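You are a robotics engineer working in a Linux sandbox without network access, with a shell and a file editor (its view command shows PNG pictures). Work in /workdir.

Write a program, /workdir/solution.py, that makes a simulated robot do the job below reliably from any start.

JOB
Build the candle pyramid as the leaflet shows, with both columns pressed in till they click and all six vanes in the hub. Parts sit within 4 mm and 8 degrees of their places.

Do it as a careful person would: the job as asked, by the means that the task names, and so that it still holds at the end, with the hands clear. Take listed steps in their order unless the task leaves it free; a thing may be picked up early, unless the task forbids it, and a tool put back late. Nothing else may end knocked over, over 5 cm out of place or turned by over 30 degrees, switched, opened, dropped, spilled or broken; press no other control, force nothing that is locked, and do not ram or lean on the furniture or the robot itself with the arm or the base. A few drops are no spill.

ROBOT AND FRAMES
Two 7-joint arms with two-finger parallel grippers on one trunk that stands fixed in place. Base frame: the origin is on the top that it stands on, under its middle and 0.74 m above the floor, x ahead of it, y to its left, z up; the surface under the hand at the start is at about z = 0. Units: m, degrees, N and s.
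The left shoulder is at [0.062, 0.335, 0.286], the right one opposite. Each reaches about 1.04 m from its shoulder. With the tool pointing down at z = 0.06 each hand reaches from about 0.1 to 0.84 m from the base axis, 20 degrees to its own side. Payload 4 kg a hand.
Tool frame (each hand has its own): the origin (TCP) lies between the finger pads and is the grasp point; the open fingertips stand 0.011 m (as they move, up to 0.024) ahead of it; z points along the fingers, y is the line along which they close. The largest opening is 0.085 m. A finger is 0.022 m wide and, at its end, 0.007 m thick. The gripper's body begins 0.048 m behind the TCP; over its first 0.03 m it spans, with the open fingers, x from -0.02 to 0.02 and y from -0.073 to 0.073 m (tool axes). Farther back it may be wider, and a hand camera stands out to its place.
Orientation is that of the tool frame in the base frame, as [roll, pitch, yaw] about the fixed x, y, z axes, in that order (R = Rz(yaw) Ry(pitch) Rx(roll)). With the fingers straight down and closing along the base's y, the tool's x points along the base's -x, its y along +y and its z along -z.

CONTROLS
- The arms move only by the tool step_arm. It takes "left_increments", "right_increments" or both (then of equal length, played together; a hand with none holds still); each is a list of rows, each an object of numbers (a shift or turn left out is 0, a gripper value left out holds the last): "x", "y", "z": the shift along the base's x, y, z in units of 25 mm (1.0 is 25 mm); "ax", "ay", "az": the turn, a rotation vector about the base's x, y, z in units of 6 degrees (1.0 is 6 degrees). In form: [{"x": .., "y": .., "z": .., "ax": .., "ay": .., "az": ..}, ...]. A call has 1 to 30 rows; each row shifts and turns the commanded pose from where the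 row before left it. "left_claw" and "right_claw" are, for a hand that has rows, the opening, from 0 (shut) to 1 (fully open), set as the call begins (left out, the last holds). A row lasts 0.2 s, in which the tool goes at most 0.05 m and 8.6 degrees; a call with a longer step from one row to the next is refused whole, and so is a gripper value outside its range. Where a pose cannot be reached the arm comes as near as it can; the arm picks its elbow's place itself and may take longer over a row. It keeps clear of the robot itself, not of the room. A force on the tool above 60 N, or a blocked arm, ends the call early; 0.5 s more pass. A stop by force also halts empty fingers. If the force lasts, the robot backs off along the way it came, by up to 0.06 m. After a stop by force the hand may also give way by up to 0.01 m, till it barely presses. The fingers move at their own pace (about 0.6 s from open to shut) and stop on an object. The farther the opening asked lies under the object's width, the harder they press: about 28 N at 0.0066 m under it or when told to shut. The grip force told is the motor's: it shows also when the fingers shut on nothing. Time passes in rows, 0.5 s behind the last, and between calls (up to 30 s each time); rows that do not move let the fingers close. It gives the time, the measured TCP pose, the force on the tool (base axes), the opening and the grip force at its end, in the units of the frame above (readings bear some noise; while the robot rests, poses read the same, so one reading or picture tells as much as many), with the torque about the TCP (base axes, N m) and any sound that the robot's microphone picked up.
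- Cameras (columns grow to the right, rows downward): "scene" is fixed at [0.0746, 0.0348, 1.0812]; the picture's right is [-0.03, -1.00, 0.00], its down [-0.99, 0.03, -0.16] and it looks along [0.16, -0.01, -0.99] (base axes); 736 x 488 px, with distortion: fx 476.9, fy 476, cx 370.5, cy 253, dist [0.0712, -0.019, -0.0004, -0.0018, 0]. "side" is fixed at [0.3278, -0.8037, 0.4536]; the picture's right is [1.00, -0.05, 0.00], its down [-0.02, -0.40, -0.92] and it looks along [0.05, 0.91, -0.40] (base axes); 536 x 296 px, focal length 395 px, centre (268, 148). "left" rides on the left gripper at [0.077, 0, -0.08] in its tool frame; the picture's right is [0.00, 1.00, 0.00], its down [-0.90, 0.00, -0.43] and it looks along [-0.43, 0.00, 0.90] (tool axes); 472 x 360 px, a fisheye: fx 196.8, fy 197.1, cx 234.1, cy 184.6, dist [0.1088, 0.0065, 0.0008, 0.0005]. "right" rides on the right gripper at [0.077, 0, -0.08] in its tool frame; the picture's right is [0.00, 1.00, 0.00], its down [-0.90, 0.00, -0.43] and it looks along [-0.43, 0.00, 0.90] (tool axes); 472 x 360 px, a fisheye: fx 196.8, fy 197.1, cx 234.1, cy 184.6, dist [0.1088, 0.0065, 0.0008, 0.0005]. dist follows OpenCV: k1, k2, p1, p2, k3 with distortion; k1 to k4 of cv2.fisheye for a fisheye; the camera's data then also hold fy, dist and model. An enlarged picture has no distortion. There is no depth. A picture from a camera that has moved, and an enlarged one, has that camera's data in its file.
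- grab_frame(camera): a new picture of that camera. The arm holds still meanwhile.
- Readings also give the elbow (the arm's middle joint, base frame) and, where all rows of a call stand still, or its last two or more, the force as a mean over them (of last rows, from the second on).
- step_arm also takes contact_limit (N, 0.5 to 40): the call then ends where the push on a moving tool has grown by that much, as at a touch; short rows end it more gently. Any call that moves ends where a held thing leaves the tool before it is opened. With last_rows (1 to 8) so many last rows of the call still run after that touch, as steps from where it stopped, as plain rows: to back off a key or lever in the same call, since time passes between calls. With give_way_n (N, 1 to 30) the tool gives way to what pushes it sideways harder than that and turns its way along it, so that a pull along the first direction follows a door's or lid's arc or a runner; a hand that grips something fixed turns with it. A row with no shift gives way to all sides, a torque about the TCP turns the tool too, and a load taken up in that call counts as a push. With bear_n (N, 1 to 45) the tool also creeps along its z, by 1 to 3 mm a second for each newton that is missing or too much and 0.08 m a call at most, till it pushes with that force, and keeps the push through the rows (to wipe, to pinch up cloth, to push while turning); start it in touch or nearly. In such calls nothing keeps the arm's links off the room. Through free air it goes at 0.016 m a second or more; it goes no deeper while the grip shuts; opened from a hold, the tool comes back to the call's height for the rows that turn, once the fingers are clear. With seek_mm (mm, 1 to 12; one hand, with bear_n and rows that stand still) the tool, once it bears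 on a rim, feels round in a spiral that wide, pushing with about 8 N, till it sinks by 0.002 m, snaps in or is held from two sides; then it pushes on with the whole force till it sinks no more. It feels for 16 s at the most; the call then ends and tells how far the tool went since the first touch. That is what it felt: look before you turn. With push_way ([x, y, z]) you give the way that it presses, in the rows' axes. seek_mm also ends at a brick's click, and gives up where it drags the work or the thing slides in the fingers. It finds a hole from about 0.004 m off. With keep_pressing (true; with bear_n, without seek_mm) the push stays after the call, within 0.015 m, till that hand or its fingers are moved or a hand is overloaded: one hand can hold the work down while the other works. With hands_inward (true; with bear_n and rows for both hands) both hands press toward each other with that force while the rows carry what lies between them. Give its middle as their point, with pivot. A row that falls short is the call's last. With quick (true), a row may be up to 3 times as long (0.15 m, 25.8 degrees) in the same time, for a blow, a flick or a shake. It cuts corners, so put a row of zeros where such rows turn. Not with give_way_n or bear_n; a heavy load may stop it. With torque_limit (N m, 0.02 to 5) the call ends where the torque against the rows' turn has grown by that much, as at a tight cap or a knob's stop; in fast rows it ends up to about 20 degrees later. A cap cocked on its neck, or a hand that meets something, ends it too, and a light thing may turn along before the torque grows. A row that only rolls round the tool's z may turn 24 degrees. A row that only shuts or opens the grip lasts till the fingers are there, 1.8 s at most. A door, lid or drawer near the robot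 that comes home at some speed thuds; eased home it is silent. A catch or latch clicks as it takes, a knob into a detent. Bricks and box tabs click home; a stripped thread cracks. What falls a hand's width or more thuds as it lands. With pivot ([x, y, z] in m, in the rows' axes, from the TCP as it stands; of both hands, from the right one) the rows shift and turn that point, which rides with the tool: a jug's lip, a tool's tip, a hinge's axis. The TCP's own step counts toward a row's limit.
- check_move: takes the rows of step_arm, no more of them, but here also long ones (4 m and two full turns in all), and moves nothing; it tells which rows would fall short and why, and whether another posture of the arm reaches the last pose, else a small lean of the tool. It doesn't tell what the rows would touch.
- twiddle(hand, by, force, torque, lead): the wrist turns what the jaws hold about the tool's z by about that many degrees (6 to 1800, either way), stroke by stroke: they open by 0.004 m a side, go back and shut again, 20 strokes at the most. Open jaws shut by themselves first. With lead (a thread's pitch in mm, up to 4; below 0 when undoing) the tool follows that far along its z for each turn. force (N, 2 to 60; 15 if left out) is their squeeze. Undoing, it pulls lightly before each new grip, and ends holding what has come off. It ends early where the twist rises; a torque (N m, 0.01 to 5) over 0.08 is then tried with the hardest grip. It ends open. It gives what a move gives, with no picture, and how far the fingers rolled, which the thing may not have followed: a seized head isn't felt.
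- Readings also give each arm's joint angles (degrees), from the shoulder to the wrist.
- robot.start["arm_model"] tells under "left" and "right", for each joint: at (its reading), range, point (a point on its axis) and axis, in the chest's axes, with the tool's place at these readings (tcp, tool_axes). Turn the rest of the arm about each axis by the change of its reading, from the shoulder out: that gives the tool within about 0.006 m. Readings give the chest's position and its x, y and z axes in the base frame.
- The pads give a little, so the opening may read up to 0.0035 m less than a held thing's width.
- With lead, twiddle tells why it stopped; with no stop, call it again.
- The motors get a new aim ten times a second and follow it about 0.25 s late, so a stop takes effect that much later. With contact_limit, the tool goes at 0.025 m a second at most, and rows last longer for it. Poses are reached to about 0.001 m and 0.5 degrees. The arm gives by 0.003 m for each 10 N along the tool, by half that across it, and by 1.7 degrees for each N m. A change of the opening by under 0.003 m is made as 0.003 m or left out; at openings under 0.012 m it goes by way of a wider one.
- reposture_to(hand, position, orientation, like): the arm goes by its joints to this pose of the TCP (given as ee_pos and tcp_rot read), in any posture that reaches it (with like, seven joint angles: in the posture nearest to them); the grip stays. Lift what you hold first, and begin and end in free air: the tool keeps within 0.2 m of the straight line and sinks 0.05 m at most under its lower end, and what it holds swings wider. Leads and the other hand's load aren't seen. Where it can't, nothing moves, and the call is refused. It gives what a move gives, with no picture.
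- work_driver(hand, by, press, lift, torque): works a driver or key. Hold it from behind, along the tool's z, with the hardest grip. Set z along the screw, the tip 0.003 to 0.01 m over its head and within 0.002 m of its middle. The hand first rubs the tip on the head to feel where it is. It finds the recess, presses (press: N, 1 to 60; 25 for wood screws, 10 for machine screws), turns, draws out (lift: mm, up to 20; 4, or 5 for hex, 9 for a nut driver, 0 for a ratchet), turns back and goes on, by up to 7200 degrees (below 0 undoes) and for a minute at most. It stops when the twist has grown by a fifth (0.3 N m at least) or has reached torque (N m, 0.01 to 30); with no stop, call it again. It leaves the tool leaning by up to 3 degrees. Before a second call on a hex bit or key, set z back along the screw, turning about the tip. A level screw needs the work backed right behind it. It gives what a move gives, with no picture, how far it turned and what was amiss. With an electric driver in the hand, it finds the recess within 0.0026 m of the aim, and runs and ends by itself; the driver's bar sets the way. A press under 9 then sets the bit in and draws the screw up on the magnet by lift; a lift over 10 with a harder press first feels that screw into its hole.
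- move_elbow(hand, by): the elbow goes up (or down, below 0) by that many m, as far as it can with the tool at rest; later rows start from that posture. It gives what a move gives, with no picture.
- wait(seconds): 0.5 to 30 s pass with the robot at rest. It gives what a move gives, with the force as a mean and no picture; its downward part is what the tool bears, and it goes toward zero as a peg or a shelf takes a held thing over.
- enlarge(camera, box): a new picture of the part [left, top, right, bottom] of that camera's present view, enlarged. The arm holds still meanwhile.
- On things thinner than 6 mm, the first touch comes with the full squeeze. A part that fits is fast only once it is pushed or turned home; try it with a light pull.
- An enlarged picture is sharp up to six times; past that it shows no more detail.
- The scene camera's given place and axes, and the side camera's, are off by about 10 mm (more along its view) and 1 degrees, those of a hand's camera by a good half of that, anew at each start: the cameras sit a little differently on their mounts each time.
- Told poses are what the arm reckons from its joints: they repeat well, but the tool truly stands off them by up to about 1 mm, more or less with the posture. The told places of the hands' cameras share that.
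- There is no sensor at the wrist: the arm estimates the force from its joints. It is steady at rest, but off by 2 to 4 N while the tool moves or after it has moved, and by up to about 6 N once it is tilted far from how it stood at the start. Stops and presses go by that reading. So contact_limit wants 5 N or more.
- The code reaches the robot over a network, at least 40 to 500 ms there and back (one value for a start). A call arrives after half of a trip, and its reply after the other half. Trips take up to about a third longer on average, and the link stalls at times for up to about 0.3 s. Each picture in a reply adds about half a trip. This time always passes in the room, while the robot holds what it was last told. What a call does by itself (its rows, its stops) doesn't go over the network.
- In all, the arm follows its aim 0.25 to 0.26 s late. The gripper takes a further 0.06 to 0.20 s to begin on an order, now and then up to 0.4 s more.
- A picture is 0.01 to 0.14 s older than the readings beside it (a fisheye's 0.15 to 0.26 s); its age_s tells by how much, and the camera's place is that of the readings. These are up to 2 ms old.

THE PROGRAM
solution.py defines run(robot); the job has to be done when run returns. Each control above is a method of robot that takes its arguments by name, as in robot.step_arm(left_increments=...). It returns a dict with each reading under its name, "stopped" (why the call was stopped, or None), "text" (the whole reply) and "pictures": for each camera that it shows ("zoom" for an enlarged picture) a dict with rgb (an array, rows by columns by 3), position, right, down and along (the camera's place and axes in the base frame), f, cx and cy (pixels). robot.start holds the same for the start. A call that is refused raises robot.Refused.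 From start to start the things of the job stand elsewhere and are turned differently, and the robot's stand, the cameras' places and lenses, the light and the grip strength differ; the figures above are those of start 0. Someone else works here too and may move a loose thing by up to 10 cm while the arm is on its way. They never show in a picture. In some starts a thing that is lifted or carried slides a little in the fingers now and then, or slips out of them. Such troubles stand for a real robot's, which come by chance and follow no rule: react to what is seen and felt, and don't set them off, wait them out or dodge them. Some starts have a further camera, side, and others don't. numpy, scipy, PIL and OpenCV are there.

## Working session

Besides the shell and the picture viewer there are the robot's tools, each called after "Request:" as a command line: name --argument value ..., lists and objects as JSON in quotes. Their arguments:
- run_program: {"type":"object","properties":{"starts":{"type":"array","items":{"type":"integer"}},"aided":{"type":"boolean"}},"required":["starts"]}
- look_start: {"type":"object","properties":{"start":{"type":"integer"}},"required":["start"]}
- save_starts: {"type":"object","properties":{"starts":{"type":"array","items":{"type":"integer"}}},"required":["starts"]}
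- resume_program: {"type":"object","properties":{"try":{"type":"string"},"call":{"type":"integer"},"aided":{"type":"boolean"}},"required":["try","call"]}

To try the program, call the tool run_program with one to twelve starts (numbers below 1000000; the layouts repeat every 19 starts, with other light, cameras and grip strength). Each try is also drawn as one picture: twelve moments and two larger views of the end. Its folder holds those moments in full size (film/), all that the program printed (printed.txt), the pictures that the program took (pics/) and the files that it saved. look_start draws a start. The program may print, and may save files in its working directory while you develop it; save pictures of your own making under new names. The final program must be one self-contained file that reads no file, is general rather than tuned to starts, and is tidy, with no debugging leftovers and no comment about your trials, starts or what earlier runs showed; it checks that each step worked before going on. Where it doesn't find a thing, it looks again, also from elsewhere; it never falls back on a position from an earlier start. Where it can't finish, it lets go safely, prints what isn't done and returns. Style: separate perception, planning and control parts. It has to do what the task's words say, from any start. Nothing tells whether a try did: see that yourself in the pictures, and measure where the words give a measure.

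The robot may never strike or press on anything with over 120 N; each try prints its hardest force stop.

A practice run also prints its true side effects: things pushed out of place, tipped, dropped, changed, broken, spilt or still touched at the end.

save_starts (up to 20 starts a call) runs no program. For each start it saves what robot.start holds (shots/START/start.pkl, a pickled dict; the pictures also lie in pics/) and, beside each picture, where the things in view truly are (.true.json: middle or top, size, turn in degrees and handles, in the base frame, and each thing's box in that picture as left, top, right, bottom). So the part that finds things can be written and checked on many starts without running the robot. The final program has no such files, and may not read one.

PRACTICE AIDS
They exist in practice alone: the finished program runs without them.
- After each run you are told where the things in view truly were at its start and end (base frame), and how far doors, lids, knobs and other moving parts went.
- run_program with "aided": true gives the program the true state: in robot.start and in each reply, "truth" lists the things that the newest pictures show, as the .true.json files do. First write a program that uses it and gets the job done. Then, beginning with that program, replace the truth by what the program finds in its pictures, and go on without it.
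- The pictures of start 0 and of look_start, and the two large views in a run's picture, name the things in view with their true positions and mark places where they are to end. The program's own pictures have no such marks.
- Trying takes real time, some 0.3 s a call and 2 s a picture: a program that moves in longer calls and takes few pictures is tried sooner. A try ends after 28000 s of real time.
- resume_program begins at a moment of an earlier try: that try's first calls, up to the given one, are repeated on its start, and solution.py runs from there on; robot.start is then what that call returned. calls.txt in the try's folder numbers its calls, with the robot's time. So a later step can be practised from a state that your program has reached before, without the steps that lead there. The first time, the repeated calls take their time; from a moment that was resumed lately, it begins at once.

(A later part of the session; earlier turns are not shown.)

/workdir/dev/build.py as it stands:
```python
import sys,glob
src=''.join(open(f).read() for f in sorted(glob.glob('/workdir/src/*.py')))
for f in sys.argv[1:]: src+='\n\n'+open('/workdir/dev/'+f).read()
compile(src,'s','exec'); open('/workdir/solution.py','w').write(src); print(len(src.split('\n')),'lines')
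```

```bash
cd /workdir; cat src/k_scout.py src/m_job.py
```

```text
# ======================================================================================================================
# Control 3: taking pictures to keep track of the things
# ======================================================================================================================

BOARDS = ("base", "holder", "rack")
OVERVIEWS = (("left", 0.25, 90), ("right", 0.85, -90), ("left", 0.35, 0), ("right", 0.78, 0), ("left", 0.5, 170),
             ("right", 0.65, -170))
BASE_VIEWS = (("right", -110), ("right", -10), ("left", 110), ("left", 10))
ROUND_VIEWS = (("left", 115, 22), ("right", -115, 22), ("left", 55, 45), ("right", -55, 45))


class Scout:
    """Finds the things, and measures them from close by."""

    def __init__(self, rig, room, mover):
        self.rig, self.room, self.mover, self.mats = rig, room, mover, {}

    def _overview(self, turned_by):
        """Pictures of the whole work top from both hands."""
        pictures = []
        for hand, from_left, side in OVERVIEWS:
            if self.mover.aim(hand, self.room.spot(0.42, from_left), views_about(side + turned_by, 74, 0.46)):
                pictures += [self.rig.picture(hand, [x, y, x + 150, y + 125]) for x in (90, 228) for y in (0, 110)]
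        if {picture.hand for picture in pictures} != set(HANDS):
            raise Setback("the cameras found no view of the work top")
        return pictures

    def _nearest_hand(self, place):
        return min(HANDS, key=lambda hand: abs(norm(self.rig.arms[hand].shoulder[:2] - place[:2]) - 0.35))

    def _views_of(self, place, radius, views, **doubt):
        """Pictures of what lies round a place, from some (hand, heading, elevation, distance)."""
        pictures = []
        for hand, *view in views:
            if norm((self.rig.tool(other_hand(hand))[:3, 3] - place) * [1, 1, 0.5]) < 0.2:
                self.mover.park(other_hand(hand))
            if self.mover.aim(hand, place, views_about(*view)):
                pictures.append(self.rig.picture_of(hand, place[None], radius, **doubt))
        return pictures

    def _bounds(self):
        return self.room.spot(0.79, 1.25), self.room.spot(-0.03, -0.04)

    def first_survey(self, turned_by):
        """Finds the boards, calibrates the cameras on them, and then finds the parts, the walls and the clutter."""
        rig, room, pictures = self.rig, self.room, self._overview(turned_by)
        self.mats = {hand: mat_colour(p.smooth / p.GRAIN for p in pictures if p.hand == hand) for hand in HANDS}
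        volume = Volume(pictures, self.mats, *self._bounds(), top=0.025)
        guesses = {kind: proposals[0][1] for kind in BOARDS if (proposals := volume.propose(kind, 3))}
        views = [(hand, side + turned_by, 55, 0.44) for hand, side in BASE_VIEWS]
        close = "base" in guesses and self._views_of(guesses["base"][:3, 3], 0.15, views)
        if not close:
            raise Setback("the base wasn't seen")
        pictures += close
        for views_of_base in (close[-1:], close):
            boards = [examine(kind, guess, views_of_base if kind == "base" else pictures, self.mats, (), (14, 14, 0.2),
                              (0.1, 0.1, 5)) for kind, guess in guesses.items()]
            lenses, offsets, support = calibrate(pictures, boards)
            guesses = {board.kind: board.pose for board in boards}
        if support < 0.6:
            raise Setback("the cameras couldn't be calibrated")
        rig.lenses, rig.offsets = {hand: lens.value for hand, lens in lenses.items()}, offsets
        for board in boards:
            if board.score > 0.5:
                room.enter(board)
        volume = Volume(pictures, self.mats, *self._bounds())
        self._find_lost(volume, pictures)
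        room.walls = walls_round(volume.places(np.argwhere(volume.bare)))
        feet = [(MAST, np.eye(4)), *((PILLAR, pose(arm.shoulder * [1, 1, 0])) for arm in rig.arms.values())]
        room.clutter = volume.clutter(room.blockers() + feet, room.walls)
        self.size_up([thing for thing in room.things if thing.kind not in BOARDS])

    def _find_lost(self, volume, pictures):
        """Gives the lost things that some pictures show, entered in the room."""
        room = self.room
        wanted = collections.Counter(thing.kind for thing in room.lost)
        return [room.enter(found) for found in find_parts(volume, pictures, self.mats, wanted, room.things, room.lost)]

    def _study_knob(self, knob, pictures):
        """Finds which way the hole of a knob that may have rolled points, from some pictures and more from all round."""
        views = [(self._nearest_hand(knob.middle), side, 40, 0.29) for side in (45, 135, -135, -45)]
        pictures = [picture for picture in pictures if picture.shows(picture.project(knob.middle), 30)][:4]
        pictures += self._views_of(knob.middle, 0.015, views, shift=0.8)
        self.room.move(knob, knob_pose(knob, pictures, self.room.blockers(knob)))

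    def _review(self, thing, pictures):
        """Checks a loose thing against some pictures; its pose is kept unless it has moved or another fits much better."""
        blockers = self.room.blockers(thing)
        seen = examine(thing.kind, thing.pose, pictures, self.mats, blockers, (3, 3, 1), 2, spun=True)
        if seen.score > 0.5:
            best = polish(seen, pictures, self.mats, blockers)
            if best.score > seen.score + 0.1 or norm((seen.corners - thing.corners)[:, :2]).max() > 3 * MM:
                self.room.move(thing, best.pose)
        elif seen.score > 0:
            self.room.lose(thing)

    def _update(self, pictures, low, high):
        """Checks the loose things in a box against some pictures, and looks there for the lost ones; gives the box."""
        for thing in self.room.things:
            if thing.state == LOOSE and (low[:2] < thing.middle[:2]).all() and (thing.middle[:2] < high[:2]).all():
                self._review(thing, pictures)
        volume = Volume(pictures, self.mats, low, high)
        for thing in self._find_lost(volume, pictures):
            if thing.kind == "knob":
                self._study_knob(thing, pictures)
        return volume

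    def survey(self, turned_by=0.0):
        self._update(self._overview(turned_by), *self._bounds())

    def search(self, place, turned_by=0.0):
        """Looks for lost things round a place on the top, and at how high the clutter stands there."""
        room, place = self.room, place * [1, 1, 0]
        views = [(self._nearest_hand(place), side + turned_by, 66, 0.42) for side in (-120, 0, 120)]
        pictures = self._views_of(place, 0.17, views)
        if len(pictures) > 1:
            volume = self._update(pictures, place - 0.16, place + 0.16)
            if len(pictures) > 2:
                room.clutter = volume.trimmed(room.clutter, room.walls)

    def size_up(self, parts, turned_by=0.0):
        """Looks closely at the clutter that seems to tower over some parts; from afar it looks higher than it is."""
        (back, to_back), places = self.room.walls[0], []
        for part in parts:
            tall = self.room.clutter[(self.room.clutter[:, 2] > 0.05) & (to_back - self.room.clutter @ back > LEAFLET_REACH)]
            near = tall[norm(tall[:, :2] - part.middle[:2]) < 0.075]
            if len(near) and all(norm(near.mean(0) - place) > 0.08 for place in places):
                places.append(near.mean(0))
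                self.search(near.mean(0), turned_by)

    def confirm(self, hand, part):
        """Measures a part anew from a hand that hovers over it; whether it was there.

        A part that has been missed before, and then found there again, needn't show as well.
        """
        shape, picture = part.shape, self.rig.picture_of(hand, part.corners, 0.012, shift=(0.2, 0.2, 5))
        place = Unknown(part.pose @ pose(shape.middle), (2, 2, 0.7), (1.5, 1.5, 6))
        sighting = Sighting(picture, shape, [place, pose(-shape.middle)], self.room.blockers(part))
        part.score = fit([sighting], [place, picture.wobble], 0.01) * min(1.0, 0.5 + colour_support([sighting], self.mats))
        if part.score < max(0.4, (0.48 if part.kind in ("hub", "tree", "toadstool") else 0.65) - 0.13 * part.misses):
            part.misses += 1
            return False
        self.room.move(part, place.value @ pose(-shape.middle))
        return True

    def watch(self, hand, part, stage, used=()):
        """Puts the free hand's camera where it sees how a part meets its seat; whether that could be done.

        It keeps away from the places of the eyes that have been used.
        """
        rig, watcher, mouths = self.rig, other_hand(hand), stage.mouths()
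        shown = [(thing.shape, thing.pose) for thing in (part, *stage.guides)]
        scene = mouths, rig.camera(hand)[:3, 3], used, shown, self.room.blockers(part, *stage.guides) + rig.cover(watcher)[1:]
        views = watch_views(self.mover.within_reach(watcher), *scene)
        present = carry(inverse(rig.camera(watcher)), mouths.mean(0))
        if views and norm(present) < 0.36 and angle_between(present, turn(X, 16) @ Z) < 14:
            if watch_cost(rig.camera(watcher)[:3, 3], *scene) < 25 + min(view[3] for view in views):
                return True
        return self.mover.aim(watcher, mouths.mean(0), views)

    def measure(self, part, chain, stage, places, hands, reach, guesses):
        """Fits a part, placed by a chain, together with its seat to new pictures; the first hand is the one that works.

        The guesses are further values to try for the chain's unknown.
        Gives the support of the part, of the seat's guides, and of these with all that carries them.
        """
        points = np.vstack([stage.mouths(), carry(part.pose, MOUTHS.get(part.kind, np.zeros((1, 3))) * MM)])
        pictures = [self.rig.picture_of(hand, points, 0.03, shift=shift, twist=twist)
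                    for hand, shift, twist in zip(hands, (0.3, 0.8), (0.05, 0.15))]
        own = [Sighting(picture, part.shape, chain, self.room.blockers(part)) for picture in pictures]
        place, = (link for link in chain if isinstance(link, Unknown))
        fit_from([place.value, *guesses], own, place)
        supports = places.fit(self.room, stage.guides, pictures, reach, own, [place], part)
        return support_of(own), *supports

    def inspect(self, seats, turned_by=0.0):
        """Looks at the pyramid from all round, and books in some seats just the parts that are seen in them."""
        room, (base,) = self.room, self.room.all("base")
        pictures = self._views_of(carry(base.pose, 0.11 * Z), 0.135, [
            (hand, side + turned_by, elevation, 0.36) for hand, side, elevation in ROUND_VIEWS])
        if len(pictures) < 2:
            raise Setback("the cameras found no views of the pyramid")
        if Places([base]).fit(room, [base], pictures, 0.008)[0] < SEEN:
            room.lose(base)
            raise Setback("the pyramid isn't where it was")
        for carrier in (thing for thing in room.all("turntable", "hub") if thing.state == FITTED):
            self._inspect_spin(carrier, pictures)
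        for taken, seat in itertools.product((True, False), seats):
            if bool(seat.part) == taken and all(guide is base or guide.state == FITTED for guide in seat.stages[0].guides):
                self._inspect_seat(seat, pictures)

    def _inspect_spin(self, carrier, pictures):
        """Finds how a part that can spin is turned, by its own edges and those of the parts in its holes."""
        room = self.room
        riders = [thing for thing in room.things if thing.carrier is carrier and thing.kind != "hub"]
        room.move(carrier, carrier.pose @ spin(best_turn(carrier, riders, pictures, room.blockers(carrier, *riders))))
        places = Places([carrier])
        riding = [Sighting(picture, rider.shape, [*places.chain(carrier), inverse(carrier.pose) @ rider.pose],
                           room.blockers(rider)) for rider in riders for picture in pictures]
        places.fit(room, [carrier], pictures, 0.002, riding)

    def _suspect(self, seat, kind):
        """The part of a kind that is the likeliest to be in a seat where none is booked; None if all are fitted."""
        def likelihood(part):
            return part.state == LOOSE and norm(part.pose[:3, 3] - seat.pose[:3, 3]) < 0.015, part.state == LOST, -part.score
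        return max((part for part in self.room.all(kind) if part.state != FITTED), key=likelihood, default=None)

    def _inspect_seat(self, seat, pictures):
        room, booked = self.room, seat.part
        for part in [booked] if booked else filter(None, (self._suspect(seat, kind) for kind in seat.kinds)):
            place = Unknown(part.pose if booked else seat.nearest(seat.pose), 2, (3, 3, 4))
            sightings = [Sighting(picture, part.shape, [place], room.blockers(part)) for picture in pictures]
            score = fit(sightings, [place], 0.003) * min(1.0, 0.6 + colour_support(sightings, self.mats))
            height = seat.height_of(place.value, 1.8 if booked else 1.0)
            if sum(len(s.points) for s in sightings) < 40:
                return
            if height is not None and score > (0.32 if booked else 0.5):
                room.move(part, place.value)
                seat.book(part)
                seat.pushes_due = int(height > max(seat.leeway, 2.2 * MM) or (part.kind == "column" and not booked))
                return
        if booked:
            room.lose(booked)


# ======================================================================================================================
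# The job
# ======================================================================================================================

class Job:
    """Goes through the leaflet's steps, and sees to it that a setback is made good."""

    PATIENCE, MOST_ROUNDS = 20, 200
    TURNS = (0, 30, -30, 15, -15, 45, -45)

    def __init__(self, rig, walls):
        self.rig, self.room = rig, Room(walls)
        self.mover = Mover(self.rig, self.room)
        self.scout = Scout(self.rig, self.room, self.mover)
        self.steps, self.turns = leaflet_steps(self.room), itertools.cycle(self.TURNS)
        self.seats = [seat for seats in self.steps for seat in seats]
        self.sought, self.doubtful, self.inspected_at, self.vain_choices = set(), False, None, 0

    def open_seats(self):
        """The empty seats of the first step that has any."""
        return next(filter(None, ([seat for seat in seats if seat.part is None] for seats in self.steps)), [])

    @contextlib.contextmanager
    def working(self, plan):
        """A fitter for a plan; after a setback its hand is freed, and the plan is liked less."""
        fitter, part = Fitter(self.scout, plan), plan.part
        tried = [part, (part, plan.hand), (part, plan.hand, plan.grasp)]
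        try:
            yield fitter
        except Setback:
            self.mover.failures.update(tried)
            part.unreached += fitter.origin is None
            self.doubtful |= norm(fitter.tool[:2, 3] - self.seats[0].carrier.pose[:2, 3]) < 0.13
            self.sought.discard(part)
            fitter.back_out()
            raise

    def choose(self, seats, most_moves=5):
        """A plan for one of the parts that belong in some seats: to fit it, or else to put it down better.

        Lying parts need more room and go first, and before all the vanes that the wheel is going to overhang.
        """
        def distance(part):
            return norm(part.pose[:2, 3] - seats[0].carrier.pose[:2, 3])

        parts = [part for part in self.room.all(*seats[0].kinds) if part.state == LOOSE]
        parts.sort(key=lambda part: (self.mover.failures[part] // 2, lean(part.pose) < 20, distance(part)))
        urgent = [part for part in parts if part.kind == "vane" and distance(part) < 0.24 and self.mover.failures[part] < 2]
        planner = functools.cache(self.mover.planner)
        plans = (planner(part).plan(part, seats, moves) for group in (urgent, parts) for moves in range(1, most_moves + 1)
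                 for part in group if moves > 1 or part.unreached < 3)
        return next(filter(None, plans), None)

    def present(self, seats):
        """Turns the turntable till one of some seats on it stands well clear of both columns; gives that seat."""
        turntable, options = seats[0].carrier, []
        home, columns = turntable.pose, heading(turntable.carrier.pose[:3, 0])
        for side in (columns + 90, columns - 90):
            twists = [(wrap(side - heading(seat.pose[:3, 3] - home[:3, 3])), seat) for seat in seats]
            angle, seat = min(twists, key=lambda twist: abs(twist[0]))
            angle *= abs(angle) > 12
            self.room.move(turntable, home @ spin(angle))
            plan = self.choose([seat], 1)
            self.room.move(turntable, home)
            options.append(((plan.cost if plan else 1000) + 25 * bool(angle) + 0.1 * abs(angle), angle, seat))
        _, angle, seat = min(options, key=lambda option: option[0])
        plan = angle and self.mover.planner(turntable).touch(turntable, SHAFT_GRASP, angle)
        if plan:
            with self.working(plan) as fitter:
                fitter.twist(angle)
        return seat

    def make_way(self, kinds):
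        """With no part of some kinds to be had, looks at everything again, and by turns pushes one to where it has room."""
        parts = sorted((part for part in self.room.all(*kinds) if part.state == LOOSE), key=lambda p: self.mover.failures[p])
        plans = (self.mover.planner(part).shove(part) for part in parts)
        self.sought.clear()
        for part in self.room.kit:
            part.unreached = 0
        if self.vain_choices % 2 == 0 and (plan := next(filter(None, plans), None)):
            with self.working(plan) as fitter:
                fitter.shove()
        else:
            self.doubtful, turned_by = True, next(self.turns)
            self.scout.size_up(parts, turned_by)
            self.scout.survey(turned_by)

    def fit_one(self, seats):
        """Brings a part to one of some seats, or to where it can be taken better."""
        if "tree" in seats[0].kinds:
            seats = [self.present(seats)]
        plan = self.choose(seats)
        self.vain_choices = 0 if plan else self.vain_choices + 1
        if plan is None:
            self.make_way(seats[0].kinds)
            raise Setback(f"no {' or '.join(seats[0].kinds)} could be taken")
        with self.working(plan) as fitter:
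            fitter.pick()
            seat = fitter.bring([plan.seat] if isinstance(plan.seat, Spot) else seats)
            if seat is None:
                raise Setback(f"the {plan.part.kind} can't be brought to its place as it is held")
            if isinstance(seat, Spot):
                fitter.set_down(seat)
                fitter.leave()
            else:
                fitter.insert(seat)
                fitter.let_go()
                proud = fitter.check(seat) > seat.leeway
                seat.pushes_due = 2 * (not fitter.clicked if plan.part.kind == "column" else proud)

    def push_home(self, seat):
        seat.pushes_due -= 1
        part = seat.part
        plan = part.kind in THUMBS and self.mover.planner(part).touch(part, THUMBS[part.kind])
        if plan:
            with self.working(plan) as fitter:
                fitter.push_home()
                if fitter.check(seat) < 2 * MM and (fitter.clicked or part.kind != "column"):
                    seat.pushes_due = 0

    def seek(self):
        """Looks for the things that are newly lost: where they were last, and then all over the top."""
        new, turned_by = [thing for thing in self.room.lost if thing not in self.sought], next(self.turns)
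        self.sought.update(new)
        for thing in new:
            if thing.state == LOST and thing.pose is not None:
                self.scout.search(thing.middle, turned_by)
        if any(thing.state == LOST for thing in new):
            self.scout.survey(turned_by)
        self.sought.intersection_update(self.room.lost)
        self.doubtful |= any(thing.state == LOST and thing.pose is not None for thing in new)

    def advance(self):
        """Does the next thing that is to be done; whether all is done.

        The pyramid is inspected after a setback near it, before the bar shuts it, and at the end.
        """
        seats, (base,) = self.open_seats(), self.room.all("base")
        milestone = "end" if not seats else "bar" if "bar" in seats[0].kinds else None
        proud = [seat for seat in self.seats if seat.part and seat.pushes_due]
        if base.state == LOST:
            self.sought.discard(base)
            self.seek()
            if base.state == LOST:
                raise Setback("the base wasn't found")
        elif self.doubtful or (milestone and not proud and self.inspected_at != milestone):
            self.scout.inspect(self.seats, next(self.turns) / 2)
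            self.doubtful, self.inspected_at = False, milestone
        elif not self.sought.issuperset(self.room.lost):
            self.seek()
        elif proud:
            self.push_home(proud[0])
        elif seats:
            self.inspected_at = None if milestone != "bar" else milestone
            self.fit_one(seats)
        else:
            return True
        return False

    def build(self):
        """Works till all is done, or till too many setbacks come in a row."""
        surveyed, setbacks, most_fitted = False, 0, 0
        for _ in range(self.MOST_ROUNDS):
            try:
                if not surveyed:
                    self.scout.first_survey(next(self.turns))
                    surveyed = True
                elif self.advance():
                    return
            except Setback as setback:
                print(f"Setback: {setback}.")
                setbacks += 1
            fitted = sum(seat.part is not None for seat in self.seats)
            if fitted > most_fitted:
                setbacks, most_fitted = 0, fitted
            if setbacks >= self.PATIENCE:
                return

    def finish(self):
        """Takes both hands away, and tells what isn't done."""
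        for hand in HANDS:
            with contextlib.suppress(Setback):
                self.mover.park(hand)
        missing = collections.Counter(" or ".join(seat.kinds) for seat in self.seats if seat.part is None)
        print("Not fitted: " + ", ".join(f"{count} {kind}" for kind, count in missing.items()) if missing
              else "The pyramid is built.")


def run(robot):
    rig = Rig(robot)
    walls = find_walls([robot.start["pictures"]["scene"]]) or find_walls(rig.wide_pictures())
    if walls is None:
        print("Nothing is done: no camera showed the work top.")
        return
    job = Job(rig, walls)
    job.build()
    job.finish()
```

```bash
cd /workdir; python3 dev/build.py; python3 -c "import ast;ast.parse(open('solution.py').read())"; python3 -m pyflakes solution.py 2>&1 | head; wc -l solution.py; cp solution.py /tmp/final_037.py; diff /tmp/final_033.py solution.py
```

```text
3125 lines
python3.13: No module named pyflakes
3124 solution.py
860c860
< LEAFLET_REACH = 0.24
---
> LEAFLET_REACH, GROUNDED = 0.24, 2.5 * MM
1085c1085
<     return carry(where, shape.corners)[:, 2].min() > 3 * MM and not any(
---
>     return carry(where, shape.corners)[:, 2].min() > GROUNDED and not any(
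1123c1123
<     """Tries a vane the other way up and turned guesses for what fits poorly; what nearly stands on the mat is stood up."""
---
>     """Tries a vane the other way up, turned guesses for what fits poorly, and a place on the mat for what is just off it."""
1140c1140,1144
<     return replace(thing, pose=shifted(thing.pose, -lowest * Z)) if abs(lowest) < 2.5 * MM else thing
---
>     guess = shifted(thing.pose, -lowest * Z)
>     if floats(thing.shape, thing.pose, blockers):
>         lying = examine(thing.kind, guess, pictures, mats, blockers, (7, 7, 0.2), (1, 1, 5), spun=True)
>         return max(thing, lying, key=lambda t: t.score)
>     return replace(thing, pose=guess) if abs(lowest) < GROUNDED else thing
2224,2225c2228,2229
<         self.glide(hand, [], opening=opening)
<         return self.opening(hand)
---
>         """Opens or shuts a hand where it is; gives the reason if that was stopped."""
>         return self.glide(hand, [], opening=opening)
2474a2479,2489
>     def _review(self, thing, pictures):
>         """Checks a loose thing against some pictures; its pose is kept unless it has moved or another fits much better."""
>         blockers = self.room.blockers(thing)
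>         seen = examine(thing.kind, thing.pose, pictures, self.mats, blockers, (3, 3, 1), 2, spun=True)
>         if seen.score > 0.5:
>             best = polish(seen, pictures, self.mats, blockers)
>             if best.score > seen.score + 0.1 or norm((seen.corners - thing.corners)[:, :2]).max() > 3 * MM:
>                 self.room.move(thing, best.pose)
>         elif seen.score > 0:
>             self.room.lose(thing)
> 
2477,2484c2492,2494
<         room = self.room
<         for thing in (t for t in room.things if t.state == LOOSE):
<             if (low[:2] < thing.middle[:2]).all() and (thing.middle[:2] < high[:2]).all():
<                 seen = examine(thing.kind, thing.pose, pictures, self.mats, room.blockers(thing), (3, 3, 1), 2, spun=True)
<                 if seen.score > 0.5:
<                     room.move(thing, polish(seen, pictures, self.mats, room.blockers(thing)).pose)
<                 elif seen.score > 0:
<                     room.lose(thing)
---
>         for thing in self.room.things:
>             if thing.state == LOOSE and (low[:2] < thing.middle[:2]).all() and (thing.middle[:2] < high[:2]).all():
>                 self._review(thing, pictures)
2678a2689
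>         """Shuts the fingers on the part; whether they hold it. A stop by force halts them with nothing between them."""
2682c2693
<         self.rig.set_fingers(self.hand, 0)
---
>         return not self.rig.set_fingers(self.hand, 0) and self.holds
2687,2688c2698
<         self._grasp(angle)
<         if self.holds:
---
>         if self._grasp(angle):
2708,2709c2718
<         self._grasp()
<         if not self.holds:
---
>         if not self._grasp():
```

Request:
run_program --starts '[76,77,78,79,85,69]'

```text
start 76: the program ran to its end; ended at 1813 s after 824 calls; force stops 0; side effects: none; picture: runs/037_start76/film.png
truly, at the start (base frame, m): round pyramid base middle [0.332, 0.002, 0.015], turned -89.0 degrees; red column knob middle [0.159, -0.2, 0.009], turned 133.0 degrees; red column knob middle [0.102, -0.243, 0.009], turned 70.0 degrees; white turntable middle [0.57, -0.209, 0.095], turned -176.0 degrees; small toadstool middle [0.509, -0.014, 0.018], turned -162.0 degrees; small fir tree middle [0.218, -0.131, 0.027], turned -27.0 degrees; small fir tree middle [0.204, -0.3, 0.027], turned -117.0 degrees; red candle middle [0.379, -0.257, 0.034], turned -91.0 degrees; red candle middle [0.378, -0.312, 0.034], turned -91.0 degrees; red candle middle [0.439, -0.258, 0.034], turned -91.0 degrees; red candle middle [0.438, -0.313, 0.034], turned -91.0 degrees; cross bar middle [0.484, 0.009, 0.005], turned -94.0 degrees; red vane hub middle [0.135, -0.126, 0.011], turned 92.0 degrees; wooden vane middle [0.422, 0.416, 0.006], turned 151.0 degrees; wooden vane middle [0.16, 0.268, 0.006], turned 6.0 degrees; wooden vane middle [0.201, 0.16, 0.007], turned -102.0 degrees
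truly, at the end (base frame, m): round pyramid base middle [0.331, -0.001, 0.015], turned -88.0 degrees; red column knob middle [0.333, -0.065, 0.16], turned 160.0 degrees; red column knob middle [0.328, 0.063, 0.161], turned 36.0 degrees; white turntable middle [0.33, -0.001, 0.099], turned 94.0 degrees; small toadstool middle [0.317, 0.019, 0.044], turned -158.0 degrees; small fir tree middle [0.319, -0.023, 0.052], turned 138.0 degrees; small fir tree middle [0.355, 0.0, 0.053], turned -112.0 degrees; red candle middle [0.386, -0.044, 0.046], turned -52.0 degrees; red candle middle [0.276, 0.042, 0.046], turned 92.0 degrees; red candle middle [0.383, 0.046, 0.046], turned -18.0 degrees; red candle middle [0.279, -0.048, 0.046], turned -24.0 degrees; cross bar middle [0.33, -0.001, 0.146], turned -88.0 degrees; red vane hub middle [0.33, -0.001, 0.189], turned 139.0 degrees; wooden vane middle [0.342, 0.058, 0.2], turned 79.0 degrees; wooden vane middle [0.376, -0.041, 0.2], turned -41.0 degrees; wooden vane middle [0.318, -0.06, 0.2], turned -101.0 degrees
The pyramid is built.

start 77: the program ran to its end; ended at 1913 s after 976 calls; force stops 0; side effects: none; picture: runs/037_start77/film.png
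truly, at the start (base frame, m): round pyramid base middle [0.261, 0.06, 0.015], turned 8.0 degrees; red column knob middle [0.222, -0.313, 0.009], turned 175.0 degrees; red column knob middle [0.178, -0.288, 0.009], turned -173.0 degrees; white turntable middle [0.571, -0.196, 0.095], turned 169.0 degrees; small toadstool middle [0.572, -0.106, 0.018], turned 120.0 degrees; small fir tree middle [0.506, -0.306, 0.027], turned -4.0 degrees; small fir tree middle [0.461, -0.021, 0.027], turned 104.0 degrees; red candle middle [0.376, -0.208, 0.034], turned -94.0 degrees; red candle middle [0.372, -0.263, 0.034], turned -94.0 degrees; red candle middle [0.436, -0.212, 0.034], turned -94.0 degrees; red candle middle [0.432, -0.267, 0.034], turned -94.0 degrees; cross bar middle [0.445, 0.106, 0.005], turned 117.0 degrees; red vane hub middle [0.117, -0.124, 0.011], turned -42.0 degrees; wooden vane middle [0.28, 0.332, 0.021], turned 90.0 degrees; wooden vane middle [0.263, 0.434, 0.006], turned -17.0 degrees; wooden vane middle [0.414, 0.401, 0.007], turned 33.0 degrees
truly, at the end (base frame, m): round pyramid base middle [0.262, 0.059, 0.015], turned 8.0 degrees; red column knob middle [0.199, 0.051, 0.161], turned 150.0 degrees; red column knob middle [0.326, 0.068, 0.16], turned 167.0 degrees; white turntable middle [0.262, 0.06, 0.099], turned 127.0 degrees; small toadstool middle [0.282, 0.074, 0.044], turned -115.0 degrees; small fir tree middle [0.265, 0.035, 0.053], turned -132.0 degrees; small fir tree middle [0.239, 0.069, 0.052], turned 81.0 degrees; red candle middle [0.314, 0.012, 0.046], turned -104.0 degrees; red candle middle [0.299, 0.119, 0.046], turned 136.0 degrees; red candle middle [0.225, 0.0, 0.046], turned -69.0 degrees; red candle middle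 [0.211, 0.106, 0.046], turned 50.0 degrees; cross bar middle [0.262, 0.06, 0.146], turned -172.0 degrees; red vane hub middle [0.262, 0.06, 0.189], turned -37.0 degrees; wooden vane middle [0.269, 0.119, 0.2], turned 83.0 degrees; wooden vane middle [0.318, 0.083, 0.2], turned 23.0 degrees; wooden vane middle [0.206, 0.037, 0.2], turned -157.0 degrees
Setback: the knob wasn't seen in its seat.
Setback: the vane has turned in the fingers.
Setback: the vane has turned in the fingers.
Setback: the fingers missed the vane.
The pyramid is built.

start 78: the program ran to its end; ended at 1699 s after 802 calls; force stops 0; side effects: none; picture: runs/037_start78/film.png
truly, at the start (base frame, m): round pyramid base middle [0.312, -0.099, 0.015], turned -89.0 degrees; red column knob middle [0.583, -0.329, 0.009], turned -41.0 degrees; red column knob middle [0.109, -0.273, 0.009], turned 102.0 degrees; white turntable middle [0.447, -0.251, 0.099], turned -90.0 degrees; small toadstool middle [0.246, -0.36, 0.018], turned -178.0 degrees; small fir tree middle [0.211, -0.283, 0.027], turned 80.0 degrees; small fir tree middle [0.331, -0.457, 0.027], turned 93.0 degrees; red candle middle [0.384, -0.349, 0.034], turned -90.0 degrees; red candle middle [0.384, -0.404, 0.034], turned -90.0 degrees; red candle middle [0.444, -0.349, 0.034], turned -90.0 degrees; red candle middle [0.444, -0.404, 0.034], turned -90.0 degrees; cross bar middle [0.5, 0.056, 0.005], turned -86.0 degrees; red vane hub middle [0.151, 0.124, 0.011], turned -95.0 degrees; wooden vane middle [0.214, 0.23, 0.007], turned 153.0 degrees; wooden vane middle [0.393, 0.047, 0.006], turned 163.0 degrees; wooden vane middle [0.384, 0.311, 0.007], turned 174.0 degrees
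truly, at the end (base frame, m): round pyramid base middle [0.313, -0.099, 0.015], turned -89.0 degrees; red column knob middle [0.315, -0.163, 0.16], turned 31.0 degrees; red column knob middle [0.312, -0.035, 0.16], turned 109.0 degrees; white turntable middle [0.313, -0.099, 0.099], turned -30.0 degrees; small toadstool middle [0.301, -0.078, 0.044], turned -36.0 degrees; small fir tree middle [0.301, -0.12, 0.053], turned -145.0 degrees; small fir tree middle [0.338, -0.099, 0.053], turned 171.0 degrees; red candle middle [0.366, -0.053, 0.046], turned -29.0 degrees; red candle middle [0.259, -0.055, 0.046], turned 127.0 degrees; red candle middle [0.368, -0.143, 0.046], turned -43.0 degrees; red candle middle [0.261, -0.146, 0.046], turned 43.0 degrees; cross bar middle [0.313, -0.099, 0.146], turned -89.0 degrees; red vane hub middle [0.313, -0.099, 0.189], turned -117.0 degrees; wooden vane middle [0.253, -0.102, 0.2], turned -177.0 degrees; wooden vane middle [0.281, -0.048, 0.2], turned 123.0 degrees; wooden vane middle [0.341, -0.045, 0.2], turned 63.0 degrees
Setback: the left hand found no way to the vane.
The pyramid is built.

start 79: the program ran to its end; ended at 1574 s after 870 calls; force stops 0; side effects: none; picture: runs/037_start79/film.png
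truly, at the start (base frame, m): round pyramid base middle [0.341, 0.024, 0.015], turned -90.0 degrees; red column knob middle [0.027, -0.15, 0.009], turned -6.0 degrees; red column knob middle [0.182, -0.306, 0.009], turned 60.0 degrees; white turntable middle [0.452, -0.143, 0.099], turned -90.0 degrees; small toadstool middle [0.206, 0.064, 0.018], turned 47.0 degrees; small fir tree middle [0.513, -0.313, 0.027], turned -26.0 degrees; small fir tree middle [0.264, -0.329, 0.027], turned -148.0 degrees; red candle middle [0.39, -0.241, 0.034], turned -90.0 degrees; red candle middle [0.39, -0.296, 0.034], turned -90.0 degrees; red candle middle [0.45, -0.241, 0.034], turned -90.0 degrees; red candle middle [0.45, -0.296, 0.034], turned -90.0 degrees; cross bar middle [0.482, 0.041, 0.005], turned 77.0 degrees; red vane hub middle [0.613, -0.164, 0.011], turned 143.0 degrees; wooden vane middle [0.124, 0.048, 0.006], turned -77.0 degrees; wooden vane middle [0.272, 0.178, 0.021], turned -90.0 degrees; wooden vane middle [0.342, 0.303, 0.021], turned 90.0 degrees
truly, at the end (base frame, m): round pyramid base middle [0.341, 0.023, 0.015], turned -90.0 degrees; red column knob middle [0.341, 0.087, 0.16], turned -7.0 degrees; red column knob middle [0.341, -0.041, 0.16], turned 20.0 degrees; white turntable middle [0.341, 0.023, 0.099], turned -150.0 degrees; small toadstool middle [0.329, 0.001, 0.044], turned 46.0 degrees; small fir tree middle [0.366, 0.023, 0.053], turned -168.0 degrees; small fir tree middle [0.328, 0.044, 0.052], turned -63.0 degrees; red candle middle [0.395, -0.022, 0.046], turned -55.0 degrees; red candle middle [0.288, -0.022, 0.046], turned 133.0 degrees; red candle middle [0.394, 0.068, 0.046], turned -1.0 degrees; red candle middle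 [0.288, 0.068, 0.046], turned -30.0 degrees; cross bar middle [0.34, 0.023, 0.146], turned 90.0 degrees; red vane hub middle [0.341, 0.023, 0.189], turned 156.0 degrees; wooden vane middle [0.347, -0.037, 0.2], turned -84.0 degrees; wooden vane middle [0.286, 0.048, 0.2], turned 156.0 degrees; wooden vane middle [0.39, 0.058, 0.2], turned 36.0 degrees
Setback: the knob isn't where it was.
Setback: the left hand didn't arrive: it fell short.
Setback: the right hand found no way to the knob.
The pyramid is built.

start 85: the program ran to its end; ended at 1817 s after 914 calls; force stops 0; side effects: none; picture: runs/037_start85/film.png
truly, at the start (base frame, m): round pyramid base middle [0.332, 0.005, 0.015], turned -90.0 degrees; red column knob middle [0.168, -0.066, 0.009], turned -85.0 degrees; red column knob middle [0.254, -0.346, 0.009], turned 118.0 degrees; white turntable middle [0.571, -0.205, 0.095], turned -71.0 degrees; small toadstool middle [0.464, -0.346, 0.018], turned -117.0 degrees; small fir tree middle [0.18, -0.019, 0.027], turned 98.0 degrees; small fir tree middle [0.211, -0.253, 0.027], turned 155.0 degrees; red candle middle [0.392, -0.255, 0.034], turned -90.0 degrees; red candle middle [0.392, -0.31, 0.034], turned -90.0 degrees; red candle middle [0.452, -0.255, 0.034], turned -90.0 degrees; red candle middle [0.452, -0.31, 0.034], turned -90.0 degrees; cross bar middle [0.474, -0.023, 0.005], turned 88.0 degrees; red vane hub middle [0.216, -0.163, 0.011], turned 22.0 degrees; wooden vane middle [0.145, 0.252, 0.007], turned 154.0 degrees; wooden vane middle [0.322, 0.164, 0.006], turned -55.0 degrees; wooden vane middle [0.342, 0.303, 0.021], turned 90.0 degrees
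truly, at the end (base frame, m): round pyramid base middle [0.334, 0.006, 0.015], turned -90.0 degrees; red column knob middle [0.334, 0.07, 0.161], turned -21.0 degrees; red column knob middle [0.334, -0.058, 0.16], turned 98.0 degrees; white turntable middle [0.334, 0.006, 0.099], turned 92.0 degrees; small toadstool middle [0.358, 0.007, 0.044], turned 136.0 degrees; small fir tree middle [0.32, 0.027, 0.053], turned 167.0 degrees; small fir tree middle [0.322, -0.016, 0.053], turned 16.0 degrees; red candle middle [0.388, -0.039, 0.046], turned -64.0 degrees; red candle middle [0.28, -0.039, 0.046], turned 118.0 degrees; red candle middle [0.387, 0.051, 0.046], turned -15.0 degrees; red candle middle [0.28, 0.051, 0.046], turned -45.0 degrees; cross bar middle [0.334, 0.006, 0.146], turned 90.0 degrees; red vane hub middle [0.333, 0.006, 0.189], turned 16.0 degrees; wooden vane middle [0.377, -0.036, 0.2], turned -44.0 degrees; wooden vane middle [0.29, 0.048, 0.2], turned 136.0 degrees; wooden vane middle [0.391, 0.022, 0.2], turned 16.0 degrees
Setback: the vane isn't in the fingers.
The pyramid is built.

start 69: the program ran to its end; ended at 2022 s after 985 calls; force stops 0; side effects: none; picture: runs/037_start69/film.png
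truly, at the start (base frame, m): round pyramid base middle [0.332, 0.105, 0.015], turned -90.0 degrees; red column knob middle [0.206, 0.174, 0.009], turned -83.0 degrees; red column knob middle [0.341, -0.269, 0.009], turned 127.0 degrees; white turntable middle [0.16, -0.2, 0.095], turned 178.0 degrees; small toadstool middle [0.482, 0.108, 0.018], turned 34.0 degrees; small fir tree middle [0.175, 0.087, 0.027], turned 171.0 degrees; small fir tree middle [0.52, -0.167, 0.027], turned -4.0 degrees; red candle middle [0.364, -0.141, 0.034], turned -90.0 degrees; red candle middle [0.364, -0.196, 0.034], turned -90.0 degrees; red candle middle [0.424, -0.141, 0.034], turned -90.0 degrees; red candle middle [0.424, -0.196, 0.034], turned -90.0 degrees; cross bar middle [0.486, 0.215, 0.005], turned 102.0 degrees; red vane hub middle [0.115, -0.091, 0.011], turned -33.0 degrees; wooden vane middle [0.137, 0.482, 0.007], turned 97.0 degrees; wooden vane middle [0.16, 0.244, 0.006], turned -43.0 degrees; wooden vane middle [0.322, 0.454, 0.007], turned 165.0 degrees
truly, at the end (base frame, m): round pyramid base middle [0.332, 0.106, 0.015], turned -90.0 degrees; red column knob middle [0.332, 0.17, 0.16], turned -115.0 degrees; red column knob middle [0.331, 0.042, 0.16], turned -178.0 degrees; white turntable middle [0.331, 0.106, 0.099], turned -31.0 degrees; small toadstool middle [0.319, 0.085, 0.044], turned 168.0 degrees; small fir tree middle [0.319, 0.128, 0.053], turned -28.0 degrees; small fir tree middle [0.356, 0.105, 0.053], turned -97.0 degrees; red candle middle [0.385, 0.061, 0.046], turned -152.0 degrees; red candle middle [0.386, 0.15, 0.046], turned -166.0 degrees; red candle middle [0.278, 0.061, 0.046], turned 164.0 degrees; red candle middle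 [0.278, 0.151, 0.046], turned 108.0 degrees; cross bar middle [0.332, 0.105, 0.146], turned 90.0 degrees; red vane hub middle [0.331, 0.106, 0.189], turned 11.0 degrees; wooden vane middle [0.292, 0.151, 0.2], turned 131.0 degrees; wooden vane middle [0.371, 0.061, 0.2], turned -49.0 degrees; wooden vane middle [0.351, 0.163, 0.2], turned 71.0 degrees
Setback: the column isn't in the fingers.
Setback: the left hand didn't arrive: stopped in row 9 (left hand): the held thing left the tool; the commanded pose is now the measured one.
Setback: the hub isn't where it was.
Setback: the fingers missed the vane.
Setback: the vane isn't where it was.
Setback: the left hand didn't arrive: stopped in row 8 (left hand): the held thing left the tool; the commanded pose is now the measured one.
Setback: the vane isn't where it was.
The pyramid is built.
```

```bash
cd /workdir; cmp solution.py /tmp/final_037.py && echo same; ls runs | grep 037; cat dev/fin.py; cd dev; python3 fin.py 037
```

```text
same
037_start69
037_start76
037_start77
037_start78
037_start79
037_start85
"""fin.py RUNNO: the last two inspection pictures of each start, and the worst offsets"""
import pickle,glob,sys,cv2,numpy as np,re,os
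ims=[]
for d in sorted(glob.glob(f'/workdir/runs/{sys.argv[1]}_*')):
    fs=sorted(glob.glob(d+'/pics/*zoom*.png'),key=lambda f:int(re.match(r'\d+',os.path.basename(f))[0]))
    for f in (fs[-3],fs[-1]):
        im=cv2.resize(cv2.imread(f),(330,330)); cv2.putText(im,d.split('start')[1],(4,18),0,.6,(0,0,255),2); ims.append(im)
    if os.path.exists(d+'/dev.txt'):
        t=open(d+'/dev.txt').read().split('INSPECT')[-1]; R=np.array([[float(x) for x in m.split()] for m in re.findall(r'^    \w+ \[(.*?)\]',t,re.M)]); print(d[-10:],len(R),'worst mm %.1f deg %.1f'%(np.linalg.norm(R[:,:3],axis=1).max(),np.linalg.norm(R[:,3:],axis=1).max()))
while len(ims)%4: ims.append(ims[0]*0)
cv2.imwrite('/workdir/view/a.png',np.vstack([np.hstack(ims[k:k+4]) for k in range(0,len(ims),4)]))
```

View /workdir/view/a.png

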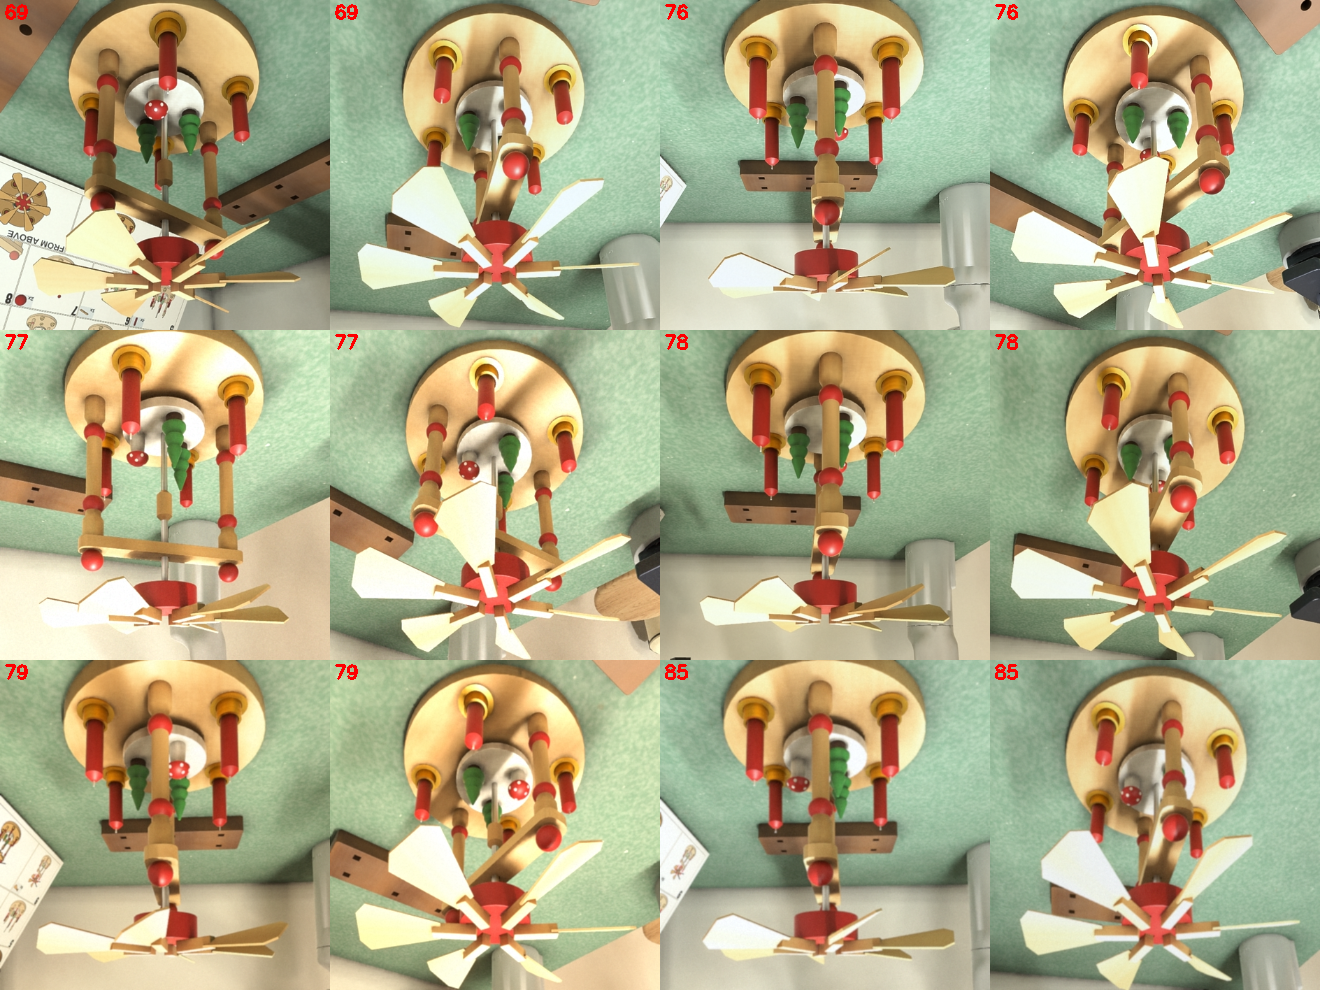

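```bash
cd /workdir; cmp solution.py /tmp/final_037.py && echo same; ls runs | tail -8; for d in runs/037_*; do echo $d $(grep -ci click $d/calls.txt); done; ls runs/037_start76; grep -i click runs/037_start76/calls.txt | cut -c1-260 | head -5; head -3 runs/037_start76/calls.txt | cut -c1-300
```

```text
same
sim_029_start67
sim_029_start68
sim_029_start70
sim_029_start71
sim_029_start72
sim_029_start75
sim_old_028_start73
sim_old_028_start74
runs/037_start69 0
runs/037_start76 0
runs/037_start77 0
runs/037_start78 0
runs/037_start79 0
runs/037_start85 0
calls.txt
film
film.png
pics
printed.txt
solution.py
1 6.9 s step_arm
2 9.8 s step_arm
3 10.2 s enlarge
```

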